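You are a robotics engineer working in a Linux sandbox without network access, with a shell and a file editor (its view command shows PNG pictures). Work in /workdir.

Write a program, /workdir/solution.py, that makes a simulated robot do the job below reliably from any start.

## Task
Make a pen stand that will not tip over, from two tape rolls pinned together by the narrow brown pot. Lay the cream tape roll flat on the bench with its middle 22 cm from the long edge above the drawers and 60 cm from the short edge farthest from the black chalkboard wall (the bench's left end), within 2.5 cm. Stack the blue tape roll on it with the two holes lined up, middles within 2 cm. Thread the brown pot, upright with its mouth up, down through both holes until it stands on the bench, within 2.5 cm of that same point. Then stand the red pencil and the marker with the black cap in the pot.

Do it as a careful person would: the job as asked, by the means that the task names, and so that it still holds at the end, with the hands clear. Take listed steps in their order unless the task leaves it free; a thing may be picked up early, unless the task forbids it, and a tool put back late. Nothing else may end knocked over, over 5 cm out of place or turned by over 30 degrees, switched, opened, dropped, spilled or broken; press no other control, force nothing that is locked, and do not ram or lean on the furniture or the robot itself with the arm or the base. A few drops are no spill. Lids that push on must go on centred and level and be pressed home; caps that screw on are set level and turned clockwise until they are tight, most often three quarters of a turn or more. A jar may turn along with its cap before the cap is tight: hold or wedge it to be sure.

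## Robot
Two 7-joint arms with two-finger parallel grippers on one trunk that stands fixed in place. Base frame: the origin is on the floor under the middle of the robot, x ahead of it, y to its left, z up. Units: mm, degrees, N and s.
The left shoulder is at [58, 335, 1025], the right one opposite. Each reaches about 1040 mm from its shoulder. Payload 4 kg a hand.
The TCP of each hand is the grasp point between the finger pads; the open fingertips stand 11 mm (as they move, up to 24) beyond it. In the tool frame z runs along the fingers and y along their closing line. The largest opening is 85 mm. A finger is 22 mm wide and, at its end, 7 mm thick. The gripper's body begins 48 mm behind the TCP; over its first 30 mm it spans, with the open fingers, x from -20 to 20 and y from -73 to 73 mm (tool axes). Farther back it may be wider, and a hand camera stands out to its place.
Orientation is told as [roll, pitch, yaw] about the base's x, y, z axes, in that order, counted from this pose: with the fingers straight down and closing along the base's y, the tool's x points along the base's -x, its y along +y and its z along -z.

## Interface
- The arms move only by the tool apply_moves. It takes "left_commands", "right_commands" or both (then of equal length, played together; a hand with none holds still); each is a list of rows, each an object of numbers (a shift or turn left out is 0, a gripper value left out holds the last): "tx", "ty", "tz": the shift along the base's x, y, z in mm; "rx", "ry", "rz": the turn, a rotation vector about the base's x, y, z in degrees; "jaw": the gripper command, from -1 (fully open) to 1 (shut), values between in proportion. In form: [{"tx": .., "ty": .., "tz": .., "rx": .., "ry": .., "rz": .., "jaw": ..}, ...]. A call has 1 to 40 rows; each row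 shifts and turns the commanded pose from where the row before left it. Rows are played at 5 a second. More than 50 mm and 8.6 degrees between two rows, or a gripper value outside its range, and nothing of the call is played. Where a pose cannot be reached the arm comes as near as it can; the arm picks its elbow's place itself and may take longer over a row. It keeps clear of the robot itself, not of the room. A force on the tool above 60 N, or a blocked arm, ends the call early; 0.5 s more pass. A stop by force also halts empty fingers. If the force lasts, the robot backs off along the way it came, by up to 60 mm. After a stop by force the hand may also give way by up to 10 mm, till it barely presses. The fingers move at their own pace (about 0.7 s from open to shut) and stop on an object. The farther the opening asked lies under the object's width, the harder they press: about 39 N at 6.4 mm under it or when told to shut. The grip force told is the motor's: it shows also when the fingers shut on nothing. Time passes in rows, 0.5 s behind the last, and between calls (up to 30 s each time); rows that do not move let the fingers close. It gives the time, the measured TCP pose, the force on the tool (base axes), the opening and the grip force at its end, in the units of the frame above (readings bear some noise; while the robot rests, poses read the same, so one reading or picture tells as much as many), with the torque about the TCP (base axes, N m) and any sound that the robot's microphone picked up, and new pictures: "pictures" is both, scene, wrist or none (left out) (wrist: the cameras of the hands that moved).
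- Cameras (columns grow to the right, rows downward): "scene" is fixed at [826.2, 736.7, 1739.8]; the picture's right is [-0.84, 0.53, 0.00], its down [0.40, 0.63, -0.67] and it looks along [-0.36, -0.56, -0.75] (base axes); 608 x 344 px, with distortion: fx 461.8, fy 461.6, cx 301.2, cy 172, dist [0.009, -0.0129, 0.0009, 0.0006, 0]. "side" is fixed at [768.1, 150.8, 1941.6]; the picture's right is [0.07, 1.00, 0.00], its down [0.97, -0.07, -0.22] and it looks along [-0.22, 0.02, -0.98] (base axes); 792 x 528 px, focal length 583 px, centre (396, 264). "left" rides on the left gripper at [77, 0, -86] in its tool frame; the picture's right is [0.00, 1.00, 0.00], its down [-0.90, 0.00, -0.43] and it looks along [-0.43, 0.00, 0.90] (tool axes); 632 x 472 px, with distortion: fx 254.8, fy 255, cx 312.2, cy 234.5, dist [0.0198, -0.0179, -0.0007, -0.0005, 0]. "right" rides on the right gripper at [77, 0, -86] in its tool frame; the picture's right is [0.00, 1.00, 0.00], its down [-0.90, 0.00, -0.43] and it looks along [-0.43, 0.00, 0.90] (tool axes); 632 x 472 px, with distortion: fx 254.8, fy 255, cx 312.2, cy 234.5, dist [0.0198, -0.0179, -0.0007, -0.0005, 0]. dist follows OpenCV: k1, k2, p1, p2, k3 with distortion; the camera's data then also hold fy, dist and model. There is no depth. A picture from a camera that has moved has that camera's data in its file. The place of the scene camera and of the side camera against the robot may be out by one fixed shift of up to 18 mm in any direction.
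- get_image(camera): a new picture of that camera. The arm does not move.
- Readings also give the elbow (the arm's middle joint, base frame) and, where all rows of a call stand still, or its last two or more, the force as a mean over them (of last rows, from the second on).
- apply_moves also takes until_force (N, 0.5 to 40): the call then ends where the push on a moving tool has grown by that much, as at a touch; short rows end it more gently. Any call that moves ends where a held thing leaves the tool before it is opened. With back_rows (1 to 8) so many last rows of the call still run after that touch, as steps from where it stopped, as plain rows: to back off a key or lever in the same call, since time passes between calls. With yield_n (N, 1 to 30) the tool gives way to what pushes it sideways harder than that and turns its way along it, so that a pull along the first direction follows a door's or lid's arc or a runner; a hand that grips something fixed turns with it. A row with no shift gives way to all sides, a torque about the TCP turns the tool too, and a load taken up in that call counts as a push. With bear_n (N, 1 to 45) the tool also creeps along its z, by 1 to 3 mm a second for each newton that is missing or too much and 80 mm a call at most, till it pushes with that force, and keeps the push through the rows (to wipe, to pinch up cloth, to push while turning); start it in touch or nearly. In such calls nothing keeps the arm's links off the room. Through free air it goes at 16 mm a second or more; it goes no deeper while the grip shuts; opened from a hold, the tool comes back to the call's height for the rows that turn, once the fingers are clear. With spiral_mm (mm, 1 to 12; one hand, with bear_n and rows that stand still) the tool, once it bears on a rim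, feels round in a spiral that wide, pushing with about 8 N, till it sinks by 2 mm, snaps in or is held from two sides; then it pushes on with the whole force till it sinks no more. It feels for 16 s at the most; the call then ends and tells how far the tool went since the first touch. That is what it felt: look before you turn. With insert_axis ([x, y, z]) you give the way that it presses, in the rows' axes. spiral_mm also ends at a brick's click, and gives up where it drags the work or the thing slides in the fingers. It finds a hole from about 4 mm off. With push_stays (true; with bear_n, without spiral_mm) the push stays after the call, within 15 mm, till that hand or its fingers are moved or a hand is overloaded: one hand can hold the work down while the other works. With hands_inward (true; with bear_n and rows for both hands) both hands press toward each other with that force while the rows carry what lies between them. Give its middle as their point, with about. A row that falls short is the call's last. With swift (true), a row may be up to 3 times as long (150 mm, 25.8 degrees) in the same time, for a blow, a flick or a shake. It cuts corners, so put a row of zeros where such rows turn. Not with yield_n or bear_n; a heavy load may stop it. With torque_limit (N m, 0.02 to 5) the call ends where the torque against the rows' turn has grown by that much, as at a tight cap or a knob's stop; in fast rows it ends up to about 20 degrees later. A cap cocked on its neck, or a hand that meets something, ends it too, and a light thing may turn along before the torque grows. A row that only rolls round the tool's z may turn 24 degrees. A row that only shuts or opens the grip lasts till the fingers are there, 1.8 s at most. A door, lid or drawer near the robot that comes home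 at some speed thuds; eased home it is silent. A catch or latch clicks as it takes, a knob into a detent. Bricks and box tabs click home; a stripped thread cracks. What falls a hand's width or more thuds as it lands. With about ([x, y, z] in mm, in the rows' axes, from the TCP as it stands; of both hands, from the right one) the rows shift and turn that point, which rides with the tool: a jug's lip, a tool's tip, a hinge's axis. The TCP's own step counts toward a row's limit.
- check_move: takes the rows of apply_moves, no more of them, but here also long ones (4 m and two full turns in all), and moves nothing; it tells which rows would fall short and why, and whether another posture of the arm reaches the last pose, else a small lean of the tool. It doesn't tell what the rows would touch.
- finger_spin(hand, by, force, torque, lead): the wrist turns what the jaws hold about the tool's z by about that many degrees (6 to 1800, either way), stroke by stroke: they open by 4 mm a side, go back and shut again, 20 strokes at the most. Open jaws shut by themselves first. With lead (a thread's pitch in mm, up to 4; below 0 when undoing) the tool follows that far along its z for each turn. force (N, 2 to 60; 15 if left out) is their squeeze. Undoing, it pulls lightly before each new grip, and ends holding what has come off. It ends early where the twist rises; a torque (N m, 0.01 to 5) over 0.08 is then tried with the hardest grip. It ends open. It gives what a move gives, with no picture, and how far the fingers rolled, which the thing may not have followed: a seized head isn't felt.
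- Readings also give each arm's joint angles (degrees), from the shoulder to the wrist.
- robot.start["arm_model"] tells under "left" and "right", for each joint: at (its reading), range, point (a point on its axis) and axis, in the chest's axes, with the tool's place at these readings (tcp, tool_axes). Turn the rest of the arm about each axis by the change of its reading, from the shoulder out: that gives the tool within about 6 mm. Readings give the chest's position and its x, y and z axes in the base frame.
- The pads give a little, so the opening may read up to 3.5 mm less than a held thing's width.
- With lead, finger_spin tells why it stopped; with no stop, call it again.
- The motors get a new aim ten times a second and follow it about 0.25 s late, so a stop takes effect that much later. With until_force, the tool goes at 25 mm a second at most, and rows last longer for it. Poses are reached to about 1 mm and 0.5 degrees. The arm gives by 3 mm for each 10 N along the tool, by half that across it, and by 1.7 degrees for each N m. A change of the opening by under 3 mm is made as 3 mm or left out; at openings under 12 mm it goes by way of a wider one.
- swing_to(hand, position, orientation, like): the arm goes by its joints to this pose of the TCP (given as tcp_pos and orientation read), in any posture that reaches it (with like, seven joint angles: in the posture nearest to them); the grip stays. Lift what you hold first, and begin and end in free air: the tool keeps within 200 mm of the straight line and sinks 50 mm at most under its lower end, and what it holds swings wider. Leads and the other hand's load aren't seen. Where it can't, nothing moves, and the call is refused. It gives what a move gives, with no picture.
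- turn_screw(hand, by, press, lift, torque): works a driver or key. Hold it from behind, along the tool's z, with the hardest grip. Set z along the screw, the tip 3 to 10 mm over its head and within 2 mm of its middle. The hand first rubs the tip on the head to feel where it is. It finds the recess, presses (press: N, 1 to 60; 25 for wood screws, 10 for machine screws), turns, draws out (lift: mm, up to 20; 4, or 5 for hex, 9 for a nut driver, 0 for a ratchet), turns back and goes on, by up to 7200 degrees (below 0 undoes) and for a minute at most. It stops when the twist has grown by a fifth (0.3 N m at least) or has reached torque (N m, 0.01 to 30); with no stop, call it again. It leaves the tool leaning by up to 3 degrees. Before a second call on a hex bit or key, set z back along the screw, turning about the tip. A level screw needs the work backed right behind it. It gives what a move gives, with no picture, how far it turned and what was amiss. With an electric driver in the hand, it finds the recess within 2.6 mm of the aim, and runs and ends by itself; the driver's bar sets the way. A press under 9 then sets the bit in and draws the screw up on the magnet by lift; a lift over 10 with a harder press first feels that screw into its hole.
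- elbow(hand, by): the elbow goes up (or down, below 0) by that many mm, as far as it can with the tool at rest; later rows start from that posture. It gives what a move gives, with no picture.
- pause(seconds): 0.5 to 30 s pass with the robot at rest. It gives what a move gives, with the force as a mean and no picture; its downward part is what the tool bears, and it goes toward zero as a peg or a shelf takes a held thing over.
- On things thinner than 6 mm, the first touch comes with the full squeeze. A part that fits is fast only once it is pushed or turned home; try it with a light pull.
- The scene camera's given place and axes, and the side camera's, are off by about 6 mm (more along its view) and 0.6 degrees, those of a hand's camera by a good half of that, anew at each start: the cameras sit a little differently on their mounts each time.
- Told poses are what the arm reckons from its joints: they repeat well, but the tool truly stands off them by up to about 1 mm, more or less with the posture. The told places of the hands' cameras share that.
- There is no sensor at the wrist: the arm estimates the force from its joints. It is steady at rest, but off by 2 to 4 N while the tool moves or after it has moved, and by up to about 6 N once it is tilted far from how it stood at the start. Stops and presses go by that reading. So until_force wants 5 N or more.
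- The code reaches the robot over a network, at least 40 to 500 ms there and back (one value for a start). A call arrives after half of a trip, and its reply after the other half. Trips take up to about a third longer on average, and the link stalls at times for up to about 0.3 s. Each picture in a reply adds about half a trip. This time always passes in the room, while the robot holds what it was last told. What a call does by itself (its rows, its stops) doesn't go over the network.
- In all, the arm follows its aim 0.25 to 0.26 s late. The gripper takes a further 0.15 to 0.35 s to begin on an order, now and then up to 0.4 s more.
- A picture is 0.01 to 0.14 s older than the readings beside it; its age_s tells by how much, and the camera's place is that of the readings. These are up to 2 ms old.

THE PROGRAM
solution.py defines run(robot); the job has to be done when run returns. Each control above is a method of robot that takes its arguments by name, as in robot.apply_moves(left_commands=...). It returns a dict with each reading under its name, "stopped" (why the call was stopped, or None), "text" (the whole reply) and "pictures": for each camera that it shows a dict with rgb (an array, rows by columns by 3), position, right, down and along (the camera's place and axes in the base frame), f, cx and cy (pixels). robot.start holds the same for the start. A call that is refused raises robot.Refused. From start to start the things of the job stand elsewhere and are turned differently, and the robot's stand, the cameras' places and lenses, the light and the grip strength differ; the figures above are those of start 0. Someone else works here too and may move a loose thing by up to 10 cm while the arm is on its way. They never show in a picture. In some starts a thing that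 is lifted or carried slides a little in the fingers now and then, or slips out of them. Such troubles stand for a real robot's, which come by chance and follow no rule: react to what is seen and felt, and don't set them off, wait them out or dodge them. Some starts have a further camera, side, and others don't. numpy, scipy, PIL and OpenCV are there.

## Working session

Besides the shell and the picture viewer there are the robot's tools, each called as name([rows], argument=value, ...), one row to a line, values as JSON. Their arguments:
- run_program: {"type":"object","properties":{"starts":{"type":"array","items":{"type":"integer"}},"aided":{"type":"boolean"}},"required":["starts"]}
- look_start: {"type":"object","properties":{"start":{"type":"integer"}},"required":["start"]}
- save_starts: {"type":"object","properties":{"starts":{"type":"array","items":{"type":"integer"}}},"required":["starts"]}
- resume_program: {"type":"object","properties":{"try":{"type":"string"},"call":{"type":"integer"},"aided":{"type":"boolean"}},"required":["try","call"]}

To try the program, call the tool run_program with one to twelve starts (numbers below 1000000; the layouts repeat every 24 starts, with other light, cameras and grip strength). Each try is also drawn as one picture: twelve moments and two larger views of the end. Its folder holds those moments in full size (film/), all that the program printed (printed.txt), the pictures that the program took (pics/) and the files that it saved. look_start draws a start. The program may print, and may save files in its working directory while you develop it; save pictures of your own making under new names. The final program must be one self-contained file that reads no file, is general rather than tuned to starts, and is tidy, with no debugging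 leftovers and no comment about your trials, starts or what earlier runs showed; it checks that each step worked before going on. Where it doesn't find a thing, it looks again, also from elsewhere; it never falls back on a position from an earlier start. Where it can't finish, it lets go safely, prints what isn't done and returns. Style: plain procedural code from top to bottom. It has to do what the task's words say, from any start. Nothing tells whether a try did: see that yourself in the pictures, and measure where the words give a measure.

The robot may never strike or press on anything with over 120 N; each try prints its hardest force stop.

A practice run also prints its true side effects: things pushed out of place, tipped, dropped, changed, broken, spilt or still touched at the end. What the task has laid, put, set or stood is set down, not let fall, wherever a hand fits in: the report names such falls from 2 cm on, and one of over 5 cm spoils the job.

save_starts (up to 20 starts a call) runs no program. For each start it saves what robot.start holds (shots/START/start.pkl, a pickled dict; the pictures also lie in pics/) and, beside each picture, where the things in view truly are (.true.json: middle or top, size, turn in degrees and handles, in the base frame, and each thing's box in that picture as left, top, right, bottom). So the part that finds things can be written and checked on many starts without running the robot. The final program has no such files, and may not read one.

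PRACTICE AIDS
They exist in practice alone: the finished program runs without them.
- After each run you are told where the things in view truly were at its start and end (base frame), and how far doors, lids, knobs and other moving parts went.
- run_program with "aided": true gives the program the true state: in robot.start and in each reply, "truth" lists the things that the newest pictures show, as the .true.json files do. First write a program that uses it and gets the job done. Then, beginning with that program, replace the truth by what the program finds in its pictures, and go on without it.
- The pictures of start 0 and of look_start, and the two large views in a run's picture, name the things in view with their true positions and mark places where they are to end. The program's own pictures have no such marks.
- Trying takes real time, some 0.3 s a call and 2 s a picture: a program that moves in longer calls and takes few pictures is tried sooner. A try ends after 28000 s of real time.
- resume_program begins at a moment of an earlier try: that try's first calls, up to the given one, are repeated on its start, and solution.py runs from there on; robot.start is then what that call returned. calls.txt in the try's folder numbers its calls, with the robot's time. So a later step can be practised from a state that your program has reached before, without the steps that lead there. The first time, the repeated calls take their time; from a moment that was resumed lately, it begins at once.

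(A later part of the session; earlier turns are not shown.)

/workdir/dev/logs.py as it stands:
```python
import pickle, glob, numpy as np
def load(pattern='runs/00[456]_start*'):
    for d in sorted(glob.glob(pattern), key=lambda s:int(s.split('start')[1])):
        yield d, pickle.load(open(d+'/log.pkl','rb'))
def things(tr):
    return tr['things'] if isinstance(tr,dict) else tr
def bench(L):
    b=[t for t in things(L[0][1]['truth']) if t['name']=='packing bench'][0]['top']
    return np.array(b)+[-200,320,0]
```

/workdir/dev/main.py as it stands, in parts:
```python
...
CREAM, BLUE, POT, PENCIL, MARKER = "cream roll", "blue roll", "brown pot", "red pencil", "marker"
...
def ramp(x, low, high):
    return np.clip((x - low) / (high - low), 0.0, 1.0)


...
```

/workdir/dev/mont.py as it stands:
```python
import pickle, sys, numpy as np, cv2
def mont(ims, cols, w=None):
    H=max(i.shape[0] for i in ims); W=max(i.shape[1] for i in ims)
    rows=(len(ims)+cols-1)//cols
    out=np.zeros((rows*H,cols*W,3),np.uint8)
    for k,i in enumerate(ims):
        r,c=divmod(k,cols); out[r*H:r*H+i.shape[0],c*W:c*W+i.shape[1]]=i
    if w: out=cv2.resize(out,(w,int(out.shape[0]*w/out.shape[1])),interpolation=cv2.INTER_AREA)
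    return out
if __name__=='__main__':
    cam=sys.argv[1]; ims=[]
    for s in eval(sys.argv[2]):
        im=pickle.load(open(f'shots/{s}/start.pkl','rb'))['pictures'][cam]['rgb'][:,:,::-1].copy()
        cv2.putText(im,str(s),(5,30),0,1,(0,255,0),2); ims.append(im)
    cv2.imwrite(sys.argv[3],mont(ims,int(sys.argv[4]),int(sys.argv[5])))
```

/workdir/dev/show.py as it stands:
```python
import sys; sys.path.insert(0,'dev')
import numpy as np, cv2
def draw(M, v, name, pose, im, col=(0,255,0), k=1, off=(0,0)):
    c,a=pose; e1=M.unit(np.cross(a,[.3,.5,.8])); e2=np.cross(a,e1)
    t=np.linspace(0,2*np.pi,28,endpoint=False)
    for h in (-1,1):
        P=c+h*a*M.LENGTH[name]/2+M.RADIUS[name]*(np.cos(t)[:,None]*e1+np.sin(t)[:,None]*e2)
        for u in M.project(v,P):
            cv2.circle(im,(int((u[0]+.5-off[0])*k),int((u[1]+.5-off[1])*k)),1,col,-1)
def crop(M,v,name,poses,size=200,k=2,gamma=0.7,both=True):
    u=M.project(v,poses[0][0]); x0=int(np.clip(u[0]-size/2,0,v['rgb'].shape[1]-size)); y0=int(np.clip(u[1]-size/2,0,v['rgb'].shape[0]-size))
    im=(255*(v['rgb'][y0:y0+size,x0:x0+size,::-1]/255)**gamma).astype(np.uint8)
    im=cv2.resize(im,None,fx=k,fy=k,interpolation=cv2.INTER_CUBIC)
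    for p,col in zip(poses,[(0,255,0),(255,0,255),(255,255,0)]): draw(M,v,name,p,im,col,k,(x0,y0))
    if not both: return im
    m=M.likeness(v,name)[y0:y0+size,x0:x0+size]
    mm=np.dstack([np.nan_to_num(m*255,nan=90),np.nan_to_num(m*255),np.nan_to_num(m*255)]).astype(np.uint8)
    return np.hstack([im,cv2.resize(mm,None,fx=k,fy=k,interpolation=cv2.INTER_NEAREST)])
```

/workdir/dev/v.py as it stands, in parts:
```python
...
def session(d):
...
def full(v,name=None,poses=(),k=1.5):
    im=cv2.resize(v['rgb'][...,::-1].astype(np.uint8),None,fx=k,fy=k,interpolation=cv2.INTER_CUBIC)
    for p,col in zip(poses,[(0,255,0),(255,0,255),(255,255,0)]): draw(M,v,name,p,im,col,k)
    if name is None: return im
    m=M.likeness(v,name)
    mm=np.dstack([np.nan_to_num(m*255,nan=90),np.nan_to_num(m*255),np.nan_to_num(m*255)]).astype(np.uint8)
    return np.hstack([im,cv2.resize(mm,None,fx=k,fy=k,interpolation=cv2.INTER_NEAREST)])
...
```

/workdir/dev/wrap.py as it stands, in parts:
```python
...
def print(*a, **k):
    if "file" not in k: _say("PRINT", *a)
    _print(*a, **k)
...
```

```bash
cd /workdir && sed -n 420,760p dev/main.py
```

```text
            on_cap = height * half > half - CAP_LENGTH
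            step[on_cap] = np.subtract(*(sample(likeness(view, CAP), side) for side in pixels))[on_cap]
        middle = (pixels[0] + pixels[1]) / 2
        step[sample(depth, middle) < np.linalg.norm(inside - view["eye"], axis=2) - 6] = np.nan
        if name in PENS:
            # Unlike the edge of something larger, a pen stands out on both of its sides
            step -= 0.25 * np.nan_to_num(np.abs(step - np.roll(step[:, ::-1], len(arc), 1)))
        length = np.minimum(np.linalg.norm(np.roll(middle, 1, 1) - np.roll(middle, -1, 1), axis=2) / 2, 40)
        sums += [np.nansum(step * length, 1), (np.isfinite(step) * length).sum(1), length.sum(1)]
    return sums


def fit(cell, views, name, pose, spread, basis=np.eye(3), pivot=None):
    """The pose near a guess whose outline suits the views best, by the cross-entropy method.

    spread holds the likely shifts along the columns of basis and turns about them; zeros lock them.
    Returns the match, near 1 for a clear outline and near 0 for none, and the pose.
    """
    centre, axis = pose
    pivot = centre if pivot is None else pivot
    spread = np.array(spread, float)
    free = spread > 0
    depths = [depth_image(cell, view, name) for view in views]

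    def poses(offsets):
        moves = np.zeros((len(offsets), 6))
        moves[:, free] = offsets * spread[free]
        turns = Rotation.from_rotvec(np.radians(moves[:, 3:] @ basis.T))
        return pivot + turns.apply(centre - pivot) + moves[:, :3] @ basis.T, turns.apply(axis)

    def match(offsets, margin):
        contrast, seen, whole = np.moveaxis(
            [outline_contrast(v, depth, name, *poses(offsets), margin) for v, depth in zip(views, depths)], 1, 0)
        return contrast.sum(0) / (seen.sum(0) + 0.16 * whole.min(0) + 1)

    mean, covariance = np.zeros(free.sum()), np.eye(free.sum())
    for margin in (6, 6, 5, 4, 3, 2.5, 2.5, 2.5, 2.5):
        offsets = cell.random.multivariate_normal(mean, covariance, 60 * free.sum())
        best = offsets[np.argsort(match(offsets, margin) - 0.004 * (offsets ** 2).sum(1))[-5 * free.sum():]]
        mean, covariance = best.mean(0), 1.3 * np.cov(best.T) + 0.08 * covariance
    centres, axes = poses(mean[None])
    return match(mean[None], 2.5)[0], (centres[0], axes[0])


def fit_resting(cell, views, name, pose):
    """Fit a thing that may have slid and turned, but has kept its height and its lean."""
    return fit(cell, views, name, pose, (8, 8, 0, 0, 0, 0 if pose[1][2] == 1 else 4))


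def fit_in_pot(cell, views, name, pose):
    """Fit a pen of which little more than the part above the pot's rim shows."""
    return fit(cell, views, name, pose, (8, 8, 4, 6, 6, 0), pivot=pose[0] + 30 * pose[1])


def resting_guesses(cell, views, name, support, allowed=True):
    """The few allowed places where the views, laid flat, look most like a thing resting at this height."""
    ticks = np.arange(-24, 25) * GRID
    patch = plane(ticks, ticks, 0)
    shapes = []
    if name not in PENS:
        radius = apart(patch, 0)
        disc = (radius < RADIUS[name]) & (radius >= (TAPE_INNER_RADIUS if name in ROLLS else 0))
        shapes.append((LENGTH[name], LENGTH[name] / 2, {None: disc}))
    if name not in ROLLS:
        radius = (RADIUS[name] + FOOT_RADIUS[name]) / 2
        bars = {h: (np.abs(patch @ level(h)) < COLOURED_LENGTH[name] / 2) & (np.abs(patch @ level(h + 90)) < radius)
                for h in range(0, 180, 15 if name == POT else 4)}
        shapes.append((radius, radius, bars))
    guesses = []
    for face_height, centre_height, masks in shapes:
        points = plane(GRID_X, GRID_Y, support + face_height)
        flat = np.nan_to_num(mean_seen([sample(likeness(v, name), project(v, points)) for v in views]))
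        responses = []
        for mask in masks.values():
            rim = ndimage.binary_dilation(mask, iterations=3) & ~mask
            responses.append(cv2.filter2D(flat.astype(np.float32), -1, mask / mask.sum() - rim / rim.sum()))
        strength = np.max(responses, 0) * allowed
        for _ in range(3):
            peak = np.unravel_index(np.argmax(strength), strength.shape)
            heading = list(masks)[np.argmax([response[peak] for response in responses])]
            centre = points[peak] + (centre_height - face_height) * UP
            axes = [UP] if heading is None else [level(heading), -level(heading)][:1 if name == PENCIL else 2]
            guesses += [(centre, axis) for axis in axes]
            strength[apart(points, centre) < 45] = 0
    return guesses


def right_way_round(views, name, pose):
    """Make an axis point up, or to the dark cap of a lying marker."""
    centre, axis = pose
    if stands(pose):
        return centre, axis * np.sign(axis[2])
    if name == MARKER:
        ends = centre + np.outer((1, -1), np.arange(36, 62, 2))[..., None] * axis
        light = mean_seen(np.hstack([sample(v["colour"], project(v, ends))[..., 2] for v in views]).T)
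        return centre, -axis if light[0] > light[1] else axis
    return pose


def best_of(fits):
    return max(fits, key=lambda found: found[0], default=(0.0, None))


def locate(cell, views, name):
    """Find a thing: first where it was last seen, then all over the bench and on top of the other things."""
    known, score, pose = cell.pose.pop(name, None), 0.0, None
    if name in PENS and POT in cell.pose and (known is None or stands(known)):
        floor = cell.pose[POT][0] - (LENGTH[POT] / 2 - POT_FLOOR) * UP
        leans = [UP] + [unit(UP + 0.25 * level(heading)) for heading in range(0, 360, 60)]
        guesses = [(floor + lean * LENGTH[name] / 2, lean) for lean in leans] + ([known] if known else [])
        score, pose = best_of(fit_in_pot(cell, views, name, guess) for guess in guesses)
    elif known:
        score, pose = fit_resting(cell, views, name, known)

    others = height_map(cell)
    for support in (0, 25, 50):
        allowed = on_bench(cell, plane(GRID_X, GRID_Y, 0)) & (widened(others, 50) > support - 5)
        if allowed.any() and (score < 1.4 * SEEN[name] or support == 0 and known is None):
            guesses = resting_guesses(cell, views, name, cell.goal[2] + support, allowed)
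            fits = [fit_resting(cell, views, name, guess) for guess in guesses]
            # The farther a find lies from the work place, the more it has to convince
            found = best_of((s - 0.2 * ramp(apart(p[0], cell.goal), 300, 550), p) for s, p in fits)
            if found[0] > score + 0.05:
                score, pose = found

    # Only what meets another thing can lie askew
    if pose and others[grid_index(surface(name, pose))].max() > 0:
        askew = fit(cell, views, name, pose, (8, 8, 9, 9, 9, 4))
        if askew[0] > score + 0.12 and surface(name, askew[1])[:, 2].min() > cell.goal[2] - 8:
            score, pose = askew
    if score > SEEN[name]:
        cell.pose[name] = right_way_round(views, name, pose)
    return score


def locate_all(cell, views, names):
    """Find things. The blue roll hides the cream one when it lies on it, and shows that by its height."""
    for name in sorted(names, key=lambda name: name != BLUE):
        blue = cell.pose.get(BLUE)
        if name == CREAM and blue and blue[0][2] > cell.goal[2] + LENGTH[CREAM] + 5 and blue[1][2] > 0.98:
            if CREAM not in cell.pose or apart(blue[0], cell.pose[CREAM][0]) > RADIUS[CREAM]:
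                cell.pose[CREAM] = np.array([*blue[0][:2], cell.goal[2] + LENGTH[CREAM] / 2]), UP
        else:
            locate(cell, views, name)


def bench_height(cell, views):
    """The height of the bench, to within a few mm, from the blue roll that lies on it."""
    score, pose = best_of(fit(cell, views, BLUE, resting_guesses(cell, views, BLUE, height)[0], (8, 8, 14, 0, 0, 0))
                          for height in cell.goal[2] + np.arange(-90, 91, 30))
    if score < SEEN[BLUE]:
        raise Setback(f"the {BLUE} is not to be seen")
    return pose[0][2] - LENGTH[BLUE] / 2


def align_cameras(cell, views):
    """Find the slight turns of the two cameras with which all views agree on the rolls and the pot."""
    names = [name for name in (CREAM, BLUE, POT) if name in cell.pose]
    fits = [(view, k, *fit_resting(cell, [view], name, cell.pose[name]))
            for view in views for k, name in enumerate(names)]
    sightings = [(view, k, pose[0]) for view, k, score, pose in fits if score > 1.2 * SEEN[names[k]]]

    def misfit(unknowns):
        skews, shifts = dict(zip(HANDS, unknowns[:6].reshape(2, 3))), unknowns[6:].reshape(-1, 2)
        pixels = [project(skewed(view, skews[view["camera"]]), cell.pose[names[k]][0] + [*shifts[k], 0])
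                  - project(view, seen) for view, k, seen in sightings]
        return np.concatenate([1.5 * unknowns[:6], *pixels])

    best = optimize.least_squares(misfit, np.zeros(6 + 2 * len(names)), loss="soft_l1").x
    skews = dict(zip(HANDS, best[:6].reshape(2, 3)))
    cell.skew = {hand: cell.skew[hand] + skews[hand] for hand in HANDS}
    return [skewed(view, skews[view["camera"]]) for view in views]


# ---------------------------------------------------------------- moving the arms

def radial(cell, hand, point):
    """The heading from a shoulder to a point."""
    return bearing(point - cell.shoulder[hand])


def jaw(opening):
    return float(1 - 2 * opening / FULL_OPENING)


def play(cell, hand, rows, **options):
    """Play rows with one hand and check its load; tells whether the rows ended early."""
    for first in range(0, len(rows), 40):
        cell.now = cell.robot.apply_moves(**{hand + "_commands": rows[first:first + 40]}, **options)
        if cell.load and abs(jaw_width(cell, cell.load.hand) - GRIP_WIDTH[cell.load.name]) > 5.5:
            name, cell.load = cell.load.name, None
            cell.pose.pop(name, None)
            raise Setback(f"the {name} is not between the fingers")
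        if cell.now["stopped"]:
            return True
    return False


def set_jaws(cell, hand, opening):
    play(cell, hand, [{"jaw": jaw(opening)}])


def follow(cell, hand, path, step, opening=None, **options):
    """Lead a hand through waypoints (x, y, z, heading, tilt, bank), of which the first is its present pose."""
    change = np.diff(path, axis=0)
    effort = np.maximum(np.linalg.norm(change[:, :3], axis=1) / step, np.linalg.norm(change[:, 3:], axis=1) / 6.5)
    marks = np.concatenate([[0], np.cumsum(effort + 1e-6)])
    ticks = np.linspace(0, marks[-1], int(marks[-1]) + 2)
    stops = np.column_stack([np.interp(ticks, marks, column) for column in path.T])
    turns = frame(*stops[:, 3:].T)
    spins = np.degrees(Rotation.from_matrix(turns[1:] @ turns[:-1].transpose(0, 2, 1)).as_rotvec())
    rows = [dict(zip(("tx", "ty", "tz", "rx", "ry", "rz"), row))
            for row in np.hstack([np.diff(stops[:, :3], axis=0), spins]).tolist()]
    if opening is not None:
        rows[len(rows) * 2 // 3]["jaw"] = jaw(opening)
    return play(cell, hand, rows, **options)


def slide(cell, hand, position, turn=None, step=20.0, **options):
    """Move a hand along a straight line; tells whether it was stopped on the way."""
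    start, start_turn = tool_pose(cell, hand)
    before = np.array(attitude(start_turn))
    after = before if turn is None else before + wrap(attitude(turn) - before)
    return follow(cell, hand, np.array([[*start, *before], [*position, *after]]), step, **options)


def miss(cell, hand, position, turn):
    """How far a hand is off a pose, counting a degree like 2 mm."""
    at, axes = tool_pose(cell, hand)
    return np.linalg.norm(at - position) + 2 * np.degrees(Rotation.from_matrix(axes @ turn.T).magnitude())


def travel(cell, hand, position, turn, opening=None):
    """Move a hand and its load to a pose, rising as much as the things on the way call for."""
    start, start_turn = tool_pose(cell, hand)
    before, after = np.array(attitude(start_turn)), np.array(attitude(turn))
    share = np.linspace(0, 1, 61)[:, None]
    positions = start + share * (position - start)
    radials = radial(cell, hand, positions)

    # Headings count from the arm's plane, so that the wrist never winds through its end stop
    wound = -SIDE[hand] * cell.now[hand + "_joint angles"][6]
    wound = wound if abs(wound) > 100 else 0.0
    before[0], after[0] = wound + wrap(before[0] - radials[0] - wound), wrap(after[0] - radials[-1])
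    # The hand swings out of that plane only while it points down, where the wrist is well bent
    early, late = ramp(share, 0, 0.6), ramp(share, 0.4, 1)
    timing = np.hstack([early, late, early] if after[1] > before[1] else [late, early, late])
    attitudes = before + timing * (after - before) + radials[:, None] * [1, 0, 0]

    load = cell.load if cell.load and cell.load.hand == hand else None
    points = hand_points(max(jaw_width(cell, hand), opening or 0))
    if load:
        points = np.vstack([points, surface(load.name, load.pose, 6.0)])
    heights = widened(np.maximum(height_map(cell, load and load.name), np.minimum(cell.clutter, 45)), 16)
    swept = positions[:, None] + points @ frame(*attitudes.T).transpose(0, 2, 1)
    needed = np.maximum(0, 15 - headroom(cell, heights, swept))
    lift = (needed - 400 * np.abs(share - share.T)).max(1)
    path = np.hstack([positions, attitudes])
    path = np.vstack([path[0], path + lift[:, None] * [0, 0, 1, 0, 0, 0], path[-1]])

    if follow(cell, hand, path, 25.0 if load else 40.0, opening):
        raise Setback(f"the {hand} arm was stopped on its way")
    if 3 < miss(cell, hand, position, turn) < 40:
        slide(cell, hand, position, turn)
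    if miss(cell, hand, position, turn) > 12:
        raise Setback(f"the {hand} hand did not get where it should")


def go_to_lookout(cell, hand, lookout):
    ahead, outward, up, tilt = lookout
    position = cell.shoulder[hand] + [ahead, SIDE[hand] * outward, up]
    turn = frame(radial(cell, hand, position), tilt)
    if miss(cell, hand, position, turn) > 6 or jaw_width(cell, hand) < 80:
        travel(cell, hand, position, turn, FULL_OPENING)
    if np.abs(np.array(cell.now[hand + "_joint angles"])[[2, 4]]).max() > 30:
        cell.now = cell.robot.swing_to(hand=hand, position=cell.now[hand + "_tcp_pos"],
                                       orientation=cell.now[hand + "_orientation"], like=EASY_POSTURE)


def look_from(cell, lookout):
    """Views of the bench from both hands; the lower hand moves first."""
    for hand in sorted(HANDS, key=lambda h: tool_pose(cell, h)[0][2]):
        go_to_lookout(cell, hand, lookout)
    return look(cell, *HANDS)


def feel_for_support(cell, hand, position, depth):
    """Lower a hand through a position till it bears; gives the height above that position, or None."""
    stopped = (slide(cell, hand, position + 8 * UP, step=10.0, until_force=8)
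               or slide(cell, hand, position - depth * UP, step=2.5, until_force=6))
    return tool_pose(cell, hand)[0][2] - position[2] if stopped else None


def rise(cell, hand, height, opening=None):
    start, turn = tool_pose(cell, hand)
    follow(cell, hand, np.array([[*(start + h * UP), *attitude(turn)] for h in (0, height)]), 15.0, opening)


# ---------------------------------------------------------------- choosing how to hold a thing

def strain(cell, hand, position, turn):
    """What a tool pose costs the arm: nothing when it is at ease, infinitely much when it can't get there."""
    to_wrist = position - WRIST_TO_TCP * turn[:, 2] - cell.shoulder[hand]
    stretch, along = np.linalg.norm(to_wrist), unit(to_wrist)
    if not 255 < stretch < 724 or turn[2, 2] > 0.2 or abs(turn[2, 1]) > 0.55:
        return np.inf
    cos = (stretch ** 2 + FOREARM ** 2 - UPPER_ARM ** 2) / (2 * stretch * FOREARM)
    forearm = cos * along - np.sqrt(1 - cos ** 2) * unit(UP - along[2] * along)
    heading, tilt, _ = attitude(turn)
    swing = abs(wrap(heading - radial(cell, hand, position)))
    if angle_between(forearm, turn[:, 2]) > 112 or swing > 150:
        return np.inf
    return 40 * ramp(stretch, 670, 724) + swing * (0.1 + 0.5 * ramp(tilt, 10, 40))


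def obstacles(cell, without):
    """Height maps, each with the cost of reaching into it."""
    things = height_map(cell, without)
    return [(things, np.inf), (widened(things, 4), 60), (widened(things, 10), 25), (widened(things, 18), 10),
            (widened(cell.clutter, 4), 50)]


def crowding(cell, maps, points):
    return sum(cost for heights, cost in maps if headroom(cell, heights, points) < 0)


def grips(name):
    """Ways to hold a thing, each with a cost.

    A grip is the angle between the fingers and the thing's downward axis, the place of the TCP
    (toward the fingers' side of approach, across, along the axis), and the opening.
    """
    if name in ROLLS:
        for angle, side in product((10, 20, 30, 40, 50), (1, -1)):
            sin, cos = np.sin(np.radians(angle)), np.cos(np.radians(angle))
            yield 0.4 * angle, angle, (-14 * sin, 47 * side, 24 * cos + 11 * sin - 8.5), 46.0
    elif name == POT:
        for angle in (30, 40, 50, 60, 70, 80, 110, 125, 140):
            along = 35 if angle < 90 else -20
            yield 0.2 * angle, angle, (-3, 0, along), FULL_OPENING
            yield 0.2 * angle + 30, angle, (-10, 0, along), 72.0
```

```bash
cd /workdir && sed -n 760,1100p dev/main.py; cat dev/wrap.py
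```

```text
            yield 0.2 * angle + 30, angle, (-10, 0, along), 72.0
    else:
        opening, along = 2 * RADIUS[name] + 24, LENGTH[name] / 2 - (25 if name == PENCIL else 16)
        for angle in (90, 105, 120):
            sin, cos = np.sin(np.radians(angle)), np.cos(np.radians(angle))
            yield angle - 90, angle, (RADIUS[name] - 1.5 - fingertip(opening) * sin + 11 * cos, 0, along), opening


def choose_grasp(cell, name):
    """The least costly grasp; it is direct if the thing can be stood up in it."""
    centre, axis = cell.pose[name]
    upright = stands(cell.pose[name])
    maps, best = obstacles(cell, name), None
    spins = range(-140, 141, 20) if upright else (0, 14, -14, 27, -27) if name == POT else (0,)
    for hand, sign, (cost, angle, offset, opening) in product(HANDS, (1,) if upright else (1, -1), grips(name)):
        direct = angle <= 90 and (sign == 1 or name == PENCIL)
        inward = level(radial(cell, hand, centre)) if upright else -UP
        across = unit(np.cross(sign * axis, inward))
        basis = np.column_stack([np.cross(across, sign * axis), across, sign * axis])
        points = hand_points(opening)
        for spin in spins:
            spun = basis @ Rotation.from_euler("z", spin, degrees=True).as_matrix()
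            position, turn = centre + spun @ offset, spun @ frame(0.0, float(angle))
            back = unit(UP - turn[:, 2])
            total = (cost + (0 if direct else 200) - 0.08 * SIDE[hand] * (position[1] - cell.goal[1])
                     + cell.random.uniform(0, 8 * min(cell.setbacks, 4))
                     + max(strain(cell, hand, position + d * back, turn) for d in (0, FAR_OFF)))
            if total < (best.cost if best else np.inf):
                total += max(crowding(cell, maps, position + d * back + points @ turn.T) for d in (0, 25))
            if total < (best.cost if best else np.inf):
                held = (centre - position) @ turn, (sign if name == PENCIL else 1) * axis @ turn
                best = SimpleNamespace(name=name, hand=hand, position=position, turn=turn, back=back,
                                       opening=opening, pose=held, direct=direct, cost=total)
    if not best:
        raise Setback(f"no hand can get at the {name}")
    return best


def choose_release(cell, centre, axis):
    """The least costly tool pose that puts the load at a centre, along an axis or, without one, lying any way."""
    load = cell.load
    turn = tool_pose(cell, load.hand)[1]
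    held = turn @ load.pose[1]
    flat = level(attitude(turn)[0] if abs(held[2]) > 0.7 else bearing(held))
    turn = turn_onto(held, flat if axis is None else UP) @ turn
    maps, points, options = obstacles(cell, load.name), hand_points(load.opening), []
    for spin in range(-180, 180, 15):
        spun = Rotation.from_euler("z", spin, degrees=True).as_matrix() @ turn
        spun = spun if axis is None else turn_onto(UP, axis) @ spun
        position = centre - spun @ load.pose[0]
        pressing = min(crowding(cell, maps, position + 3 * UP + points @ spun.T), 300)
        options.append((strain(cell, load.hand, position, spun) + pressing + (15 if spin else 0), position, spun))
    cost, position, spun = min(options, key=lambda option: option[0])
    if cost >= 300 and not (load.name in PENS and axis is not None and cost < np.inf and spun[2, 2] < 0.15):
        raise Setback(f"the hand has no room to put the {load.name} down")
    return position, spun


# ---------------------------------------------------------------- the job

def in_place(cell, name):
    """Whether a thing and all that it rests on are seen where they belong."""
    below = STEPS[:min(STEPS.index(name), 3)]
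    if name not in cell.pose or below and not in_place(cell, below[-1]):
        return False
    centre, axis = cell.pose[name]
    height = centre[2] - cell.goal[2]
    if name in PENS:
        if not stands(cell.pose[name]):
            return False
        inside = centre + axis * (0.65 * LENGTH[POT] - height) / axis[2]
        foot = height - axis[2] * LENGTH[name] / 2
        return apart(inside, cell.pose[POT][0]) < RADIUS[POT] - 2 and foot < POT_FLOOR + 18
    rest = LENGTH[name] / 2 + (LENGTH[CREAM] if name == BLUE else 0)
    if angle_between(axis, UP) > 10 or abs(height - rest) > 10:
        return False
    if name == POT:
        return apart(centre, cell.goal) < 19 and all(apart(centre, cell.pose[roll][0]) < 18 for roll in ROLLS)
    cream, blue = cell.pose[CREAM][0], cell.pose.get(BLUE, (cell.goal,))[0]
    pinned = POT in cell.pose and stands(cell.pose[POT]) and apart(blue, cell.pose[POT][0]) < 18
    if blue[2] > cream[2] + 8 and apart(blue, cream) < 2 * RADIUS[CREAM]:
        return apart(blue, cream) < (16 if pinned else 10) and apart(cream, cell.goal) < 18
    return name == CREAM and apart(cream, cell.goal) < 10


def seat(cell, name):
    """The pose in which a thing belongs, given those that are already there."""
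    if name not in PENS:
        under = [cell.pose[roll][0] for roll in STEPS[:STEPS.index(name)]] or [cell.goal]
        height = LENGTH[name] / 2 + (LENGTH[CREAM] if name == BLUE else 0)
        return np.array([*np.mean(under, 0)[:2], cell.goal[2] + height]), UP
    floor = np.array([*cell.pose[POT][0][:2], cell.goal[2] + POT_FLOOR])
    other = PENS[1 - PENS.index(name)]
    if in_place(cell, other):
        spots = plane(np.arange(-14, 15), np.arange(-14, 15), 0).reshape(-1, 3)
        room = np.minimum(off_footprint(other, cell.pose[other], floor + spots), POT_FLOOR_RADIUS + 2 - apart(spots, 0))
        foot, axis = floor + spots[np.argmax(room)], UP
    else:
        # The first pen leans away from the robot, which leaves the near half of the pot to the second
        foot, axis = floor + 6 * level(0), unit(UP + 0.09 * level(0))
    return foot + axis * LENGTH[name] / 2, axis


def in_the_way(cell, name):
    """The topmost thing of a later step that lies on a thing or in its place, or None."""
    for other in reversed(STEPS[STEPS.index(name) + 1:]):
        if other in cell.pose and not in_place(cell, other):
            points = surface(other, cell.pose[other], 4.0)
            place = seat(cell, name)
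            on_top = (off_footprint(name, cell.pose[name], points) < -3) & (points[:, 2] > cell.pose[name][0][2] + 3)
            in_seat = (off_footprint(name, place, points) < 6) & (points[:, 2] > place[0][2] - LENGTH[name] / 2 + 3)
            if on_top.any() or in_seat.any():
                return other
    return None


def measure_bench(cell):
    """Find the bench's edges by sight and its height by a light touch on a bare spot."""
    views = [view for lookout in LOOKOUTS[:2 + cell.setbacks] for view in look_from(cell, lookout)]
    cell.pose = {}
    cell.goal[2] = bench_height(cell, views)
    measure_edges(cell, views)
    locate_all(cell, views, STEPS)
    map_clutter(cell, views)

    hand, opening = "right", 30.0
    position = free_spot(cell, hand, 110) + fingertip(opening) * UP
    travel(cell, hand, position + 40 * UP, frame(radial(cell, hand, position), 0.0), opening)
    error = feel_for_support(cell, hand, position, 18)
    rise(cell, hand, 60)
    if error is None or error > 18:
        raise Setback("the bench is not felt where it is seen")
    cell.goal[2] += error
    cell.pose = {name: (centre + error * UP, axis) for name, (centre, axis) in cell.pose.items()}
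    views = align_cameras(cell, views)
    measure_edges(cell, views)
    cell.pose = {}
    locate_all(cell, views, STEPS)


def survey(cell):
    """Find all things anew, looking from further places as long as one is missing; end at rest."""
    views, missing = [], STEPS
    for lookout in LOOKOUTS:
        if missing:
            views += look_from(cell, lookout)
            locate_all(cell, views, missing)
            missing = [name for name in STEPS if name not in cell.pose]
    map_clutter(cell, views)
    for hand in HANDS:
        go_to_lookout(cell, hand, LOOKOUTS[0])


def keep_aim(cell, grasp, tolerance, lengthwise):
    """Look at the thing to be gripped and correct the grasp; the thing must not have moved.

    From close by the hand hides a pen's ends, so of a shift along the pen only the share lengthwise is believed.
    """
    old_centre, old_axis = cell.pose[grasp.name]
    score, (centre, axis) = fit_resting(cell, look(cell, grasp.hand), grasp.name, (old_centre, old_axis))
    if grasp.name in PENS:
        centre = centre - (1 - lengthwise) * ((centre - old_centre) @ axis) * axis
    twist = turn_onto(old_axis, axis)
    position = centre + twist @ (grasp.position - old_centre)
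    if score < 0.8 * SEEN[grasp.name] or np.linalg.norm(position - grasp.position) > tolerance:
        raise Setback(f"the {grasp.name} has moved")
    cell.pose[grasp.name] = centre, axis
    grasp.position, grasp.turn = position, twist @ grasp.turn


def pick_up(cell, grasp):
    """Close in on a thing in stages, looking at each, and grip it."""
    hand, name = grasp.hand, grasp.name
    travel(cell, hand, grasp.position + FAR_OFF * grasp.back, grasp.turn, grasp.opening)
    keep_aim(cell, grasp, 14, 0.8)
    blocked = slide(cell, hand, grasp.position + NEAR_BY * grasp.back, grasp.turn)
    keep_aim(cell, grasp, 7, 0.3)
    blocked = blocked or slide(cell, hand, grasp.position + 35 * grasp.back, grasp.turn)
    if name in PENS and cell.pose[name][0][2] < cell.goal[2] + RADIUS[name] + 2:
        # A pen on the bench is so low that the fingertips feel for the bench and back off a hair
        height = None if blocked else feel_for_support(cell, hand, grasp.position, 9)
        if height is None or height > 4:
            raise Setback(f"the fingers did not get down beside the {name}")
        rise(cell, hand, 2.5)
    elif blocked or slide(cell, hand, grasp.position, step=10.0, until_force=10):
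        raise Setback(f"the fingers met something near the {name}")
    keep_aim(cell, grasp, 7, 0.0)
    cell.load = grasp
    set_jaws(cell, hand, 0.0)


def watch_stand(cell, hand):
    """Bring the free hand to where its camera sees the stand and the other hand's load from the side."""
    heading = radial(cell, hand, cell.goal) - 40 * SIDE[hand]
    travel(cell, hand, cell.goal - 180 * level(heading) + 195 * UP, frame(heading, 62.0))


def measure_load(cell, views):
    """See how the load lies in the fingers, where it can slide and swing on the pads."""
    load = cell.load
    position, turn = tool_pose(cell, load.hand)
    pose = position + turn @ load.pose[0], turn @ load.pose[1]
    score, seen = fit(cell, views, load.name, pose, (7, 2, 5, 2, 8, 2), turn, position)
    centre, axis = cell.pose[load.name] = seen if score > SEEN[load.name] else pose
    load.pose = (centre - position) @ turn, axis @ turn


def measure_stand(cell, views):
    """See afresh the part of the stand that the load is to go on or into; a faint sight of it counts for less."""
    part = {BLUE: CREAM, POT: BLUE, PENCIL: POT, MARKER: POT}.get(cell.load.name)
    if part:
        score, pose = fit_resting(cell, views, part, cell.pose[part])
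        if score < 0.6 * SEEN[part] and part != CREAM:
            raise Setback(f"the {part} is not where it was")
        shift = (pose[0] - cell.pose[part][0]) * ramp(score / SEEN[part], 1.1, 2.0)
        for name in [part] + [pen for pen in PENS if in_place(cell, pen)]:
            cell.pose[name] = cell.pose[name][0] + shift, cell.pose[name][1]


def set_down(cell, at_stand):
    """Carry the load to its seat or to a free spot, and lower it till it bears at the right height."""
    load = cell.load
    hand, name = load.hand, load.name
    upright = name in ROLLS or name == POT and load.direct
    spot = free_spot(cell, hand, max(RADIUS[name], LENGTH[name] / 2) + 50, name)
    aside = (spot + LENGTH[name] / 2 * UP, UP) if upright else (spot + FOOT_RADIUS[name] * UP, None)
    hover = (HOVER[name] if at_stand else 25.0) * UP
    for attempt in range(5):
        position, turn = choose_release(cell, *(seat(cell, name) if at_stand else aside))
        travel(cell, hand, position + hover, turn)
        if at_stand and attempt == 0:
            watch_stand(cell, OTHER[hand])
        views = look(cell, *HANDS)
        measure_load(cell, views)
        if at_stand:
            measure_stand(cell, views)
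        centre, axis = seat(cell, name) if at_stand else aside
        position, turn = choose_release(cell, centre, axis)
        if miss(cell, hand, position + hover, turn) > 18:
            continue
        slide(cell, hand, position + hover, turn)
        height = feel_for_support(cell, hand, position, 26 if name == PENCIL else 16)
        if height is not None and height < (14 if name in PENS else 9):
            cell.pose[name] = centre, turn @ load.pose[1] if axis is None else axis
            cell.load = None
            return
        slide(cell, hand, position + hover, step=15.0)
    raise Setback(f"the {name} does not come to rest where it should")


def let_go(cell, grasp):
    """Put down what is still held, on a free spot or else right below; open the fingers and lift them clear."""
    try:
        if cell.load:
            set_down(cell, at_stand=False)
    finally:
        if cell.load:
            cell.load = None
            cell.pose.pop(grasp.name, None)
            position = tool_pose(cell, grasp.hand)[0]
            feel_for_support(cell, grasp.hand, np.array([*position[:2], cell.goal[2] + 15]), 0)
        set_jaws(cell, grasp.hand, max(grasp.opening - 6, 30.0) if grasp.name in ROLLS else grasp.opening)
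        rise(cell, grasp.hand, 70)


def do_step(cell, name):
    """Bring a thing to its seat. What is in its way, or can't be stood up from where it lies, goes aside first."""
    obstacle = in_the_way(cell, name)
    grasp = choose_grasp(cell, obstacle or name)
    try:
        pick_up(cell, grasp)
        if grasp.direct and not obstacle:
            set_down(cell, at_stand=True)
    finally:
        let_go(cell, grasp)


def new_cell(robot):
    """All that the robot knows; the stand's place begins as a point in front of it, till the bench is measured."""
    chest = np.array(robot.start["chest position"], float)
    return SimpleNamespace(
        robot=robot, now=robot.start, random=np.random.default_rng(0), pose={}, load=None, setbacks=0,
        mount={}, skew={hand: np.zeros(3) for hand in HANDS},
        shoulder={hand: chest + [SHOULDER_AHEAD, SIDE[hand] * SHOULDER_ASIDE, 0] for hand in HANDS},
        goal=chest + [660, 0, -180], edges=(), clutter=np.zeros((len(GRID_X), len(GRID_Y))))


def run(robot):
    cell = new_cell(robot)
    measured, undone = False, STEPS
    for rounds_left in reversed(range(MAX_ROUNDS)):
        try:
            if not measured:
                measure_bench(cell)
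                measured = True
            survey(cell)
            undone = [name for name in STEPS if not in_place(cell, name)]
            if not undone or not rounds_left or cell.setbacks >= MAX_SETBACKS:
                break
            # A pen that is lost does not hold up the other one
            found = [name for name in undone if name in cell.pose and (name == undone[0] or undone[0] in PENS)]
            if not found:
                raise Setback(f"the {undone[0]} is not to be seen")
            do_step(cell, found[0])
        except (Setback, robot.Refused) as reason:
            print(f"Setback: {reason}")
            cell.setbacks += 1
    print("Not in place: " + ", ".join(undone) if undone else "The pen stand is built and both pens stand in it.")


# ---- development wrapper (not part of the final program)
import pickle as _pickle, traceback as _traceback
_LOG = []
class _Spy:
    def __init__(self, robot):
        self._r = robot; self.start = robot.start; self.Refused = robot.Refused
        self._now = robot.start
        _LOG.append(("start", robot.start))
    def __getattr__(self, name):
        def call(**kw):
            r = getattr(self._r, name)(**kw)
            if "left_tcp_pos" in r: self._now = r
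            else: r["readings"] = {k: v for k, v in self._now.items() if k not in ("pictures", "truth")}
            stack = [f.name for f in _traceback.extract_stack()[:-1]]
            stack = stack[stack.index("_run") + 1:] if "_run" in stack else stack[-4:]
            r["args"] = kw; r["call"] = name
            _LOG.append(("/".join(stack), r))
            return r
        return call
_DBG = open("dbg.txt", "w")
def _say(*a):
    print(len(_LOG) - 1, *a, file=_DBG, flush=True)
def _f(v, n=1):
    return "[" + " ".join(f"{x:.{n}f}" for x in v) + "]"
def _truth_near(name, centre):
    kind = {CREAM: "masking tape", BLUE: "masking tape", POT: "brush pot", PENCIL: "pencil", MARKER: "marker"}[name]
    out = []
    for _, r in _LOG[::-1][:2]:
        tr = r.get("truth") or []
        tr = tr["things"] if isinstance(tr, dict) else tr
        out += [t for t in tr if t["name"] == kind and "centre" in t]
    if not out: return ""
    t = min(out, key=lambda t: np.linalg.norm(t["centre"] - centre))
    return "err " + _f(centre - t["centre"]) + f" truetilt {t.get('tilt')}"
def _hook(fname, after):
    f = globals()[fname]
    def g(*a, **k):
        r = f(*a, **k); after(r, *a, **k); return r
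    g.__name__ = fname; globals()[fname] = g
def _a_fit(r, cell, views, name, *a, **k):
    who = [f.name for f in _traceback.extract_stack()]
    for w in ("keep_aim", "measure_load", "measure_stand"):
        if w in who: _say("   ", w, name, f"{r[0]:.2f}", _f(r[1][0]), _f(r[1][1], 2), "moved", _f(r[1][0] - a[0][0]), f"{angle_between(r[1][1], a[0][1]):.1f}", _truth_near(name, r[1][0]))
_hook("fit", _a_fit)
_hook("locate", lambda r, cell, views, name: _say("locate", name, f"{r:.2f}", *((_f(cell.pose[name][0]), _f(cell.pose[name][1], 2), _truth_near(name, cell.pose[name][0])) if name in cell.pose else ("MISSING",))))
_hook("measure_edges", lambda r, cell, views: _say("goal", _f(cell.goal), [round(float(bearing(n)), 1) for n, _ in cell.edges], {k: _f(v) for k, v in cell.mount.items()}))
_hook("choose_grasp", lambda r, cell, name: _say("GRASP", name, r.hand, _f(r.position), _f(attitude(r.turn), 0), "direct", r.direct, f"cost {r.cost:.0f}"))
_hook("feel_for_support", lambda r, cell, hand, *a: _say("    touch", r if r is None else f"{r:.1f}", _f(attitude(tool_pose(cell, hand)[1]), 0), _f(cell.now[hand + "_joint angles"], 0)))
_print = print
def print(*a, **k):
    if "file" not in k: _say("PRINT", *a)
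    _print(*a, **k)
_inner = run
def _run(robot): _inner(robot)
def run(robot):
    try: _run(_Spy(robot))
    finally: _pickle.dump(_LOG, open("log.pkl", "wb"))
```

```bash
cd /workdir && cat dev/v.py dev/t12.py; ls runs; grep -n "keep_aim red\|PRINT\|GRASP" runs/014_start24/dbg.txt | head -90
```

```text
import sys; sys.path.insert(0,'dev')
import main as M, pickle
from main import *
from logs import *
from show import *
from mont import mont
def session(d):
    L=pickle.load(open(d+'/log.pkl','rb'))
    cell=new_cell(SimpleNamespace(start=L[0][1]))
    if 'truth' in L[0][1]: cell.goal=bench(L).astype(float)
    else:
        g=[l for l in open(d+'/dbg.txt') if ' goal ' in l][-1]
        cell.goal=np.array(g.split('[')[1].split(']')[0].split(),float)
    def view(k):
        r=L[k][1]; cell.now=r['readings']; c=r['args']['camera']; return make_view(cell,c,r['pictures'][c])
    for k,(t,r) in enumerate(L[1:7],1):
        if r['call']=='get_image': view(k)
    return L,cell,view
def full(v,name=None,poses=(),k=1.5):
    im=cv2.resize(v['rgb'][...,::-1].astype(np.uint8),None,fx=k,fy=k,interpolation=cv2.INTER_CUBIC)
    for p,col in zip(poses,[(0,255,0),(255,0,255),(255,255,0)]): draw(M,v,name,p,im,col,k)
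    if name is None: return im
    m=M.likeness(v,name)
    mm=np.dstack([np.nan_to_num(m*255,nan=90),np.nan_to_num(m*255),np.nan_to_num(m*255)]).astype(np.uint8)
    return np.hstack([im,cv2.resize(mm,None,fx=k,fy=k,interpolation=cv2.INTER_NEAREST)])
def P(c,a): return np.array(c,float),unit(np.array(a,float))
import os; os.environ['OMP_NUM_THREADS']='1'; os.environ['OPENBLAS_NUM_THREADS']='1'
from v import *
import glob, multiprocessing as mp, time
cv2.setNumThreads(1)
NV=int(os.environ.get('NV',4))
def truth(L):
    tr=things(L[0][1]['truth']); tp=[t['centre'] for t in tr if t['name']=='masking tape']
    tp=sorted(tp,key=lambda c:-c[1])
    g=lambda n:[t['centre'] for t in tr if t['name']==n and 'centre' in t][0]
    return {'a':tp[0],'b':tp[1],POT:g('brush pot'),PENCIL:g('pencil'),MARKER:g('marker')}
def job(d):
    t0=time.time()
    L=pickle.load(open(d+'/log.pkl','rb'))
    cell=new_cell(SimpleNamespace(start=L[0][1])); G=bench(L); T=truth(L)
    ks=[k for k,(t,r) in enumerate(L) if k and r['call']=='get_image']
    def view(k):
        r=L[k][1]; cell.now=r['readings']; c=r['args']['camera']; return make_view(cell,c,r['pictures'][c])
    views=[view(k) for k in ks[:NV]]
    out=d[-7:]+' '
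    try:
        cell.goal[2]=bench_height(cell,views); out+=f'h{cell.goal[2]-G[2]:+.0f} '
        measure_edges(cell,views); out+=f'g0{(cell.goal-G)[:2].round(0)} '
        locate_all(cell,views,STEPS); out+=''.join('-' if n in cell.pose else 'X' for n in STEPS)
        err=850.3-cell.goal[2]; cell.pose={n:(c+err*UP,a) for n,(c,a) in cell.pose.items()}; cell.goal[2]=850.3
        views=align_cameras(cell,views); cell.pose={}
        measure_edges(cell,views); out+=f'g{(cell.goal-G)[:2].round(0)} '
    except Setback as e: return out+str(e)
    views=[view(k) for k in ks[:2]]
    for n in (BLUE,CREAM,POT,PENCIL,MARKER):
        s=locate(cell,views,n)
        if n not in cell.pose: out+=f'| {n[:4]} MISS {s:.2f}'; continue
        c=cell.pose[n][0]
        e=min(apart(c,np.array(T[k])) for k in 'ab') if n in ROLLS else apart(c,np.array(T[n]))
        out+=f'| {n[:4]} {s:.2f} e{e:.0f}{"!!" if e>10 else ""}'
        if n==MARKER and cell.pose[n][1][1]<0.9: out+=' DIR!'
        # best false
        keep=cell.pose.pop(n); ground=plane(GRID_X,GRID_Y,0)
        al=on_bench(cell,ground)&(apart(ground,c)>(130 if n in PENS else 100))
        f=best_of(fit_resting(cell,views,n,g) for g in resting_guesses(cell,views,n,cell.goal[2],al))
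        out+=f' f{f[0]:.2f}'+(str((f[1][0]-G)[:2].round(-1).astype(int)) if f[0]>0.75*SEEN[n] else ''); cell.pose[n]=keep
    return out+f' {time.time()-t0:.0f}s'
if __name__=='__main__':
    with mp.Pool(2) as p:
        for o in p.imap(job,sorted(glob.glob('runs/01[01]_start*'))): print(o,flush=True)
003_start0
004_start0
005_start1
005_start2
005_start3
005_start4
005_start5
005_start6
006_start10
006_start11
006_start12
006_start13
006_start14
006_start15
006_start16
006_start7
006_start8
006_start9
007_start17
008_start17
008_start18
009_start17
009_start18
010_start24
010_start25
010_start26
010_start27
010_start28
010_start29
010_start30
010_start31
010_start32
010_start33
010_start34
010_start35
011_start36
011_start37
011_start38
011_start39
011_start40
011_start41
011_start42
011_start43
011_start44
011_start45
011_start46
011_start47
012_start12
012_start16
012_start17
012_start7
013_start16
013_start17
013_start19
014_start20
014_start21
014_start22
014_start23
014_start24
014_start25
19:17 GRASP cream roll left [770.4 296.9 880.4] [14 20 0] direct True cost -7
31:41 GRASP blue roll right [705.0 -192.6 879.6] [16 10 0] direct True cost -16
42:63 GRASP brown pot right [843.6 -74.7 935.1] [18 40 0] direct True cost -3
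53:84 GRASP red pencil left [554.4 340.9 874.7] [87 -0 0] direct True cost -14
54:86     keep_aim red pencil 0.30 [549.3 276.7 854.1] [0.06 1.00 0.00] moved [-2.4 -3.2 0.0] 1.1 err [1.3 -6.3 0.1] truetilt 0
55:88     keep_aim red pencil 0.63 [547.6 249.1 854.1] [0.07 1.00 0.00] moved [-1.7 -28.3 0.0] 0.1 err [-0.4 -33.9 0.1] truetilt 0
56:90 PRINT Setback: the red pencil has moved
61:93 GRASP red pencil left [554.2 340.8 874.7] [87 -0 0] direct True cost -11
62:95     keep_aim red pencil 0.32 [550.0 277.2 854.1] [0.07 1.00 0.00] moved [-1.4 -2.6 0.0] 1.3 err [2.0 -5.8 0.1] truetilt 0
63:97     keep_aim red pencil 0.63 [547.7 253.4 854.1] [0.07 1.00 0.00] moved [-2.4 -24.4 0.0] 0.1 err [-0.3 -29.6 0.1] truetilt 0
64:99 PRINT Setback: the red pencil has moved
69:102 GRASP red pencil left [554.2 340.7 874.7] [87 -0 0] direct True cost -12
70:104     keep_aim red pencil 0.33 [549.5 276.7 854.1] [0.06 1.00 0.00] moved [-1.9 -3.2 0.0] 1.1 err [1.5 -6.3 0.1] truetilt 0
71:106     keep_aim red pencil 0.63 [547.7 246.9 854.1] [0.07 1.00 0.00] moved [-1.9 -30.4 0.0] 0.2 err [-0.3 -36.1 0.1] truetilt 0
72:108 PRINT Setback: the red pencil has moved
77:111 GRASP red pencil left [554.1 340.8 874.7] [88 -0 0] direct True cost -13
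78:113     keep_aim red pencil 0.30 [549.4 276.5 854.1] [0.06 1.00 0.00] moved [-2.1 -3.4 0.0] 1.2 err [1.4 -6.5 0.1] truetilt 0
79:115     keep_aim red pencil 0.60 [547.7 254.8 854.1] [0.07 1.00 0.00] moved [-1.7 -22.3 0.0] 0.2 err [-0.3 -28.2 0.1] truetilt 0
81:120     keep_aim red pencil 0.72 [547.0 251.3 854.1] [0.06 1.00 0.00] moved [-1.8 -19.2 0.0] 0.3 err [-1.0 -31.7 0.1] truetilt 0
82:124 PRINT Setback: the red pencil is not between the fingers
87:127 GRASP red pencil left [661.7 225.0 874.7] [17 -0 0] direct True cost 7
88:129     keep_aim red pencil 0.32 [597.4 208.0 854.1] [0.95 0.32 0.00] moved [-5.9 1.0 0.0] 1.2 err [-5.6 0.0 0.1] truetilt 18
89:131     keep_aim red pencil 0.70 [573.5 199.3 854.1] [0.95 0.31 0.00] moved [-25.0 -9.0 0.0] 0.4 err [-29.5 -8.7 0.1] truetilt 18
90:133 PRINT Setback: the red pencil has moved
95:136 GRASP red pencil left [661.1 224.9 874.7] [17 -0 0] direct True cost -8
96:138     keep_aim red pencil 0.30 [597.1 208.6 854.1] [0.95 0.32 0.00] moved [-5.7 1.8 0.0] 1.5 err [-5.9 0.6 0.1] truetilt 18
97:140     keep_aim red pencil 0.69 [572.5 199.1 854.1] [0.95 0.31 0.00] moved [-25.5 -9.9 0.0] 0.8 err [-30.5 -8.9 0.1] truetilt 18
98:142 PRINT Setback: the red pencil has moved
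103:145 GRASP red pencil left [661.8 224.7 874.7] [17 -0 0] direct True cost -9
104:147     keep_aim red pencil 0.32 [596.0 207.7 854.1] [0.95 0.32 0.00] moved [-7.5 1.2 0.0] 1.1 err [-7.0 -0.3 0.1] truetilt 18
105:149     keep_aim red pencil 0.65 [574.3 199.6 854.1] [0.95 0.31 0.00] moved [-23.1 -8.5 0.0] 0.2 err [-28.7 -8.4 0.1] truetilt 18
106:151 PRINT Setback: the red pencil has moved
111:154 GRASP red pencil left [661.3 224.9 874.7] [17 -0 0] direct True cost 7
112:156     keep_aim red pencil 0.32 [597.3 207.9 854.1] [0.95 0.32 0.00] moved [-5.7 1.0 0.0] 1.2 err [-5.7 -0.1 0.1] truetilt 18
113:158     keep_aim red pencil 0.66 [573.4 199.6 854.1] [0.95 0.31 0.00] moved [-24.9 -8.7 0.0] 0.4 err [-29.6 -8.4 0.1] truetilt 18
114:160 PRINT Setback: the red pencil has moved
119:163 GRASP red pencil left [661.7 224.8 874.7] [18 -0 0] direct True cost -7
120:165     keep_aim red pencil 0.32 [597.8 207.8 854.1] [0.95 0.31 0.00] moved [-5.7 1.4 0.0] 0.7 err [-5.2 -0.2 0.1] truetilt 18
121:167     keep_aim red pencil 0.63 [572.0 198.9 854.1] [0.95 0.31 0.00] moved [-26.7 -9.2 0.0] 0.2 err [-31.0 -9.1 0.1] truetilt 18
122:169 PRINT Setback: the red pencil has moved
127:172 GRASP red pencil left [661.2 224.9 874.7] [17 -0 0] direct True cost 15
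128:174     keep_aim red pencil 0.32 [597.5 208.2 854.1] [0.95 0.32 0.00] moved [-5.5 1.5 0.0] 1.0 err [-5.5 0.2 0.1] truetilt 18
129:176     keep_aim red pencil 0.63 [573.3 199.7 854.1] [0.95 0.32 0.00] moved [-25.1 -8.7 0.0] 0.2 err [-29.7 -8.3 0.1] truetilt 18
130:178 PRINT Setback: the red pencil has moved
135:181 GRASP red pencil left [661.1 224.8 874.7] [17 -0 0] direct True cost 9
136:183     keep_aim red pencil 0.31 [598.1 207.9 854.1] [0.95 0.31 0.00] moved [-4.8 1.2 0.0] 1.0 err [-4.9 -0.1 0.1] truetilt 18
137:185     keep_aim red pencil 0.62 [574.6 199.9 854.1] [0.95 0.31 0.00] moved [-24.3 -8.3 0.0] 0.0 err [-28.4 -8.1 0.1] truetilt 18
138:187 PRINT Setback: the red pencil has moved
143:190 GRASP red pencil left [545.0 188.0 874.7] [-163 -0 0] direct True cost 11
144:193     keep_aim red pencil 0.84 [599.4 207.2 854.1] [0.95 0.30 0.00] moved [-3.9 0.9 0.0] 0.1 err [-3.6 -0.8 0.1] truetilt 18
145:195     keep_aim red pencil 0.76 [600.2 208.2 854.1] [0.95 0.30 0.00] moved [0.2 0.8 0.0] 0.1 err [-2.8 0.2 0.1] truetilt 18
147:200     keep_aim red pencil 0.54 [600.7 209.4 854.1] [0.95 0.30 0.00] moved [0.8 1.3 0.0] 0.0 err [-2.3 1.4 0.1] truetilt 18
155:214 GRASP marker left [586.8 18.0 873.8] [90 -0 0] direct True cost 24
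160:227 PRINT Setback: the marker is not between the fingers
165:230 PRINT Not in place: marker
```

```bash
cd /workdir && cat > dev/t14.py <<'E'
from v import *
L,cell,view=session('runs/014_start24')
ims=[]
for k in (86,88,129,131):
    print(k,L[k][1]['call'])
    v=view(k)
    red,blue,light=np.moveaxis(v['colour'],2,0)
    a=full(v,PENCIL,k=1)
    alt=ramp(red+blue,0.12,0.6)
    alt2=ramp(red+np.clip(blue,-0.05,0.25)*1.0,0.12,0.55)*ramp(red,-0.25,-0.1)
    def g(m): return np.dstack([np.nan_to_num(m*255,nan=90),np.nan_to_num(m*255),np.nan_to_num(m*255)]).astype(np.uint8)
    ims.append(np.hstack([a,g(alt)]))
cv2.imwrite('dev/o.png',cv2.resize(np.vstack(ims),None,fx=0.8,fy=0.8))
E
python dev/t14.py
```

```text
86 get_image
88 get_image
129 get_image
131 get_image
```

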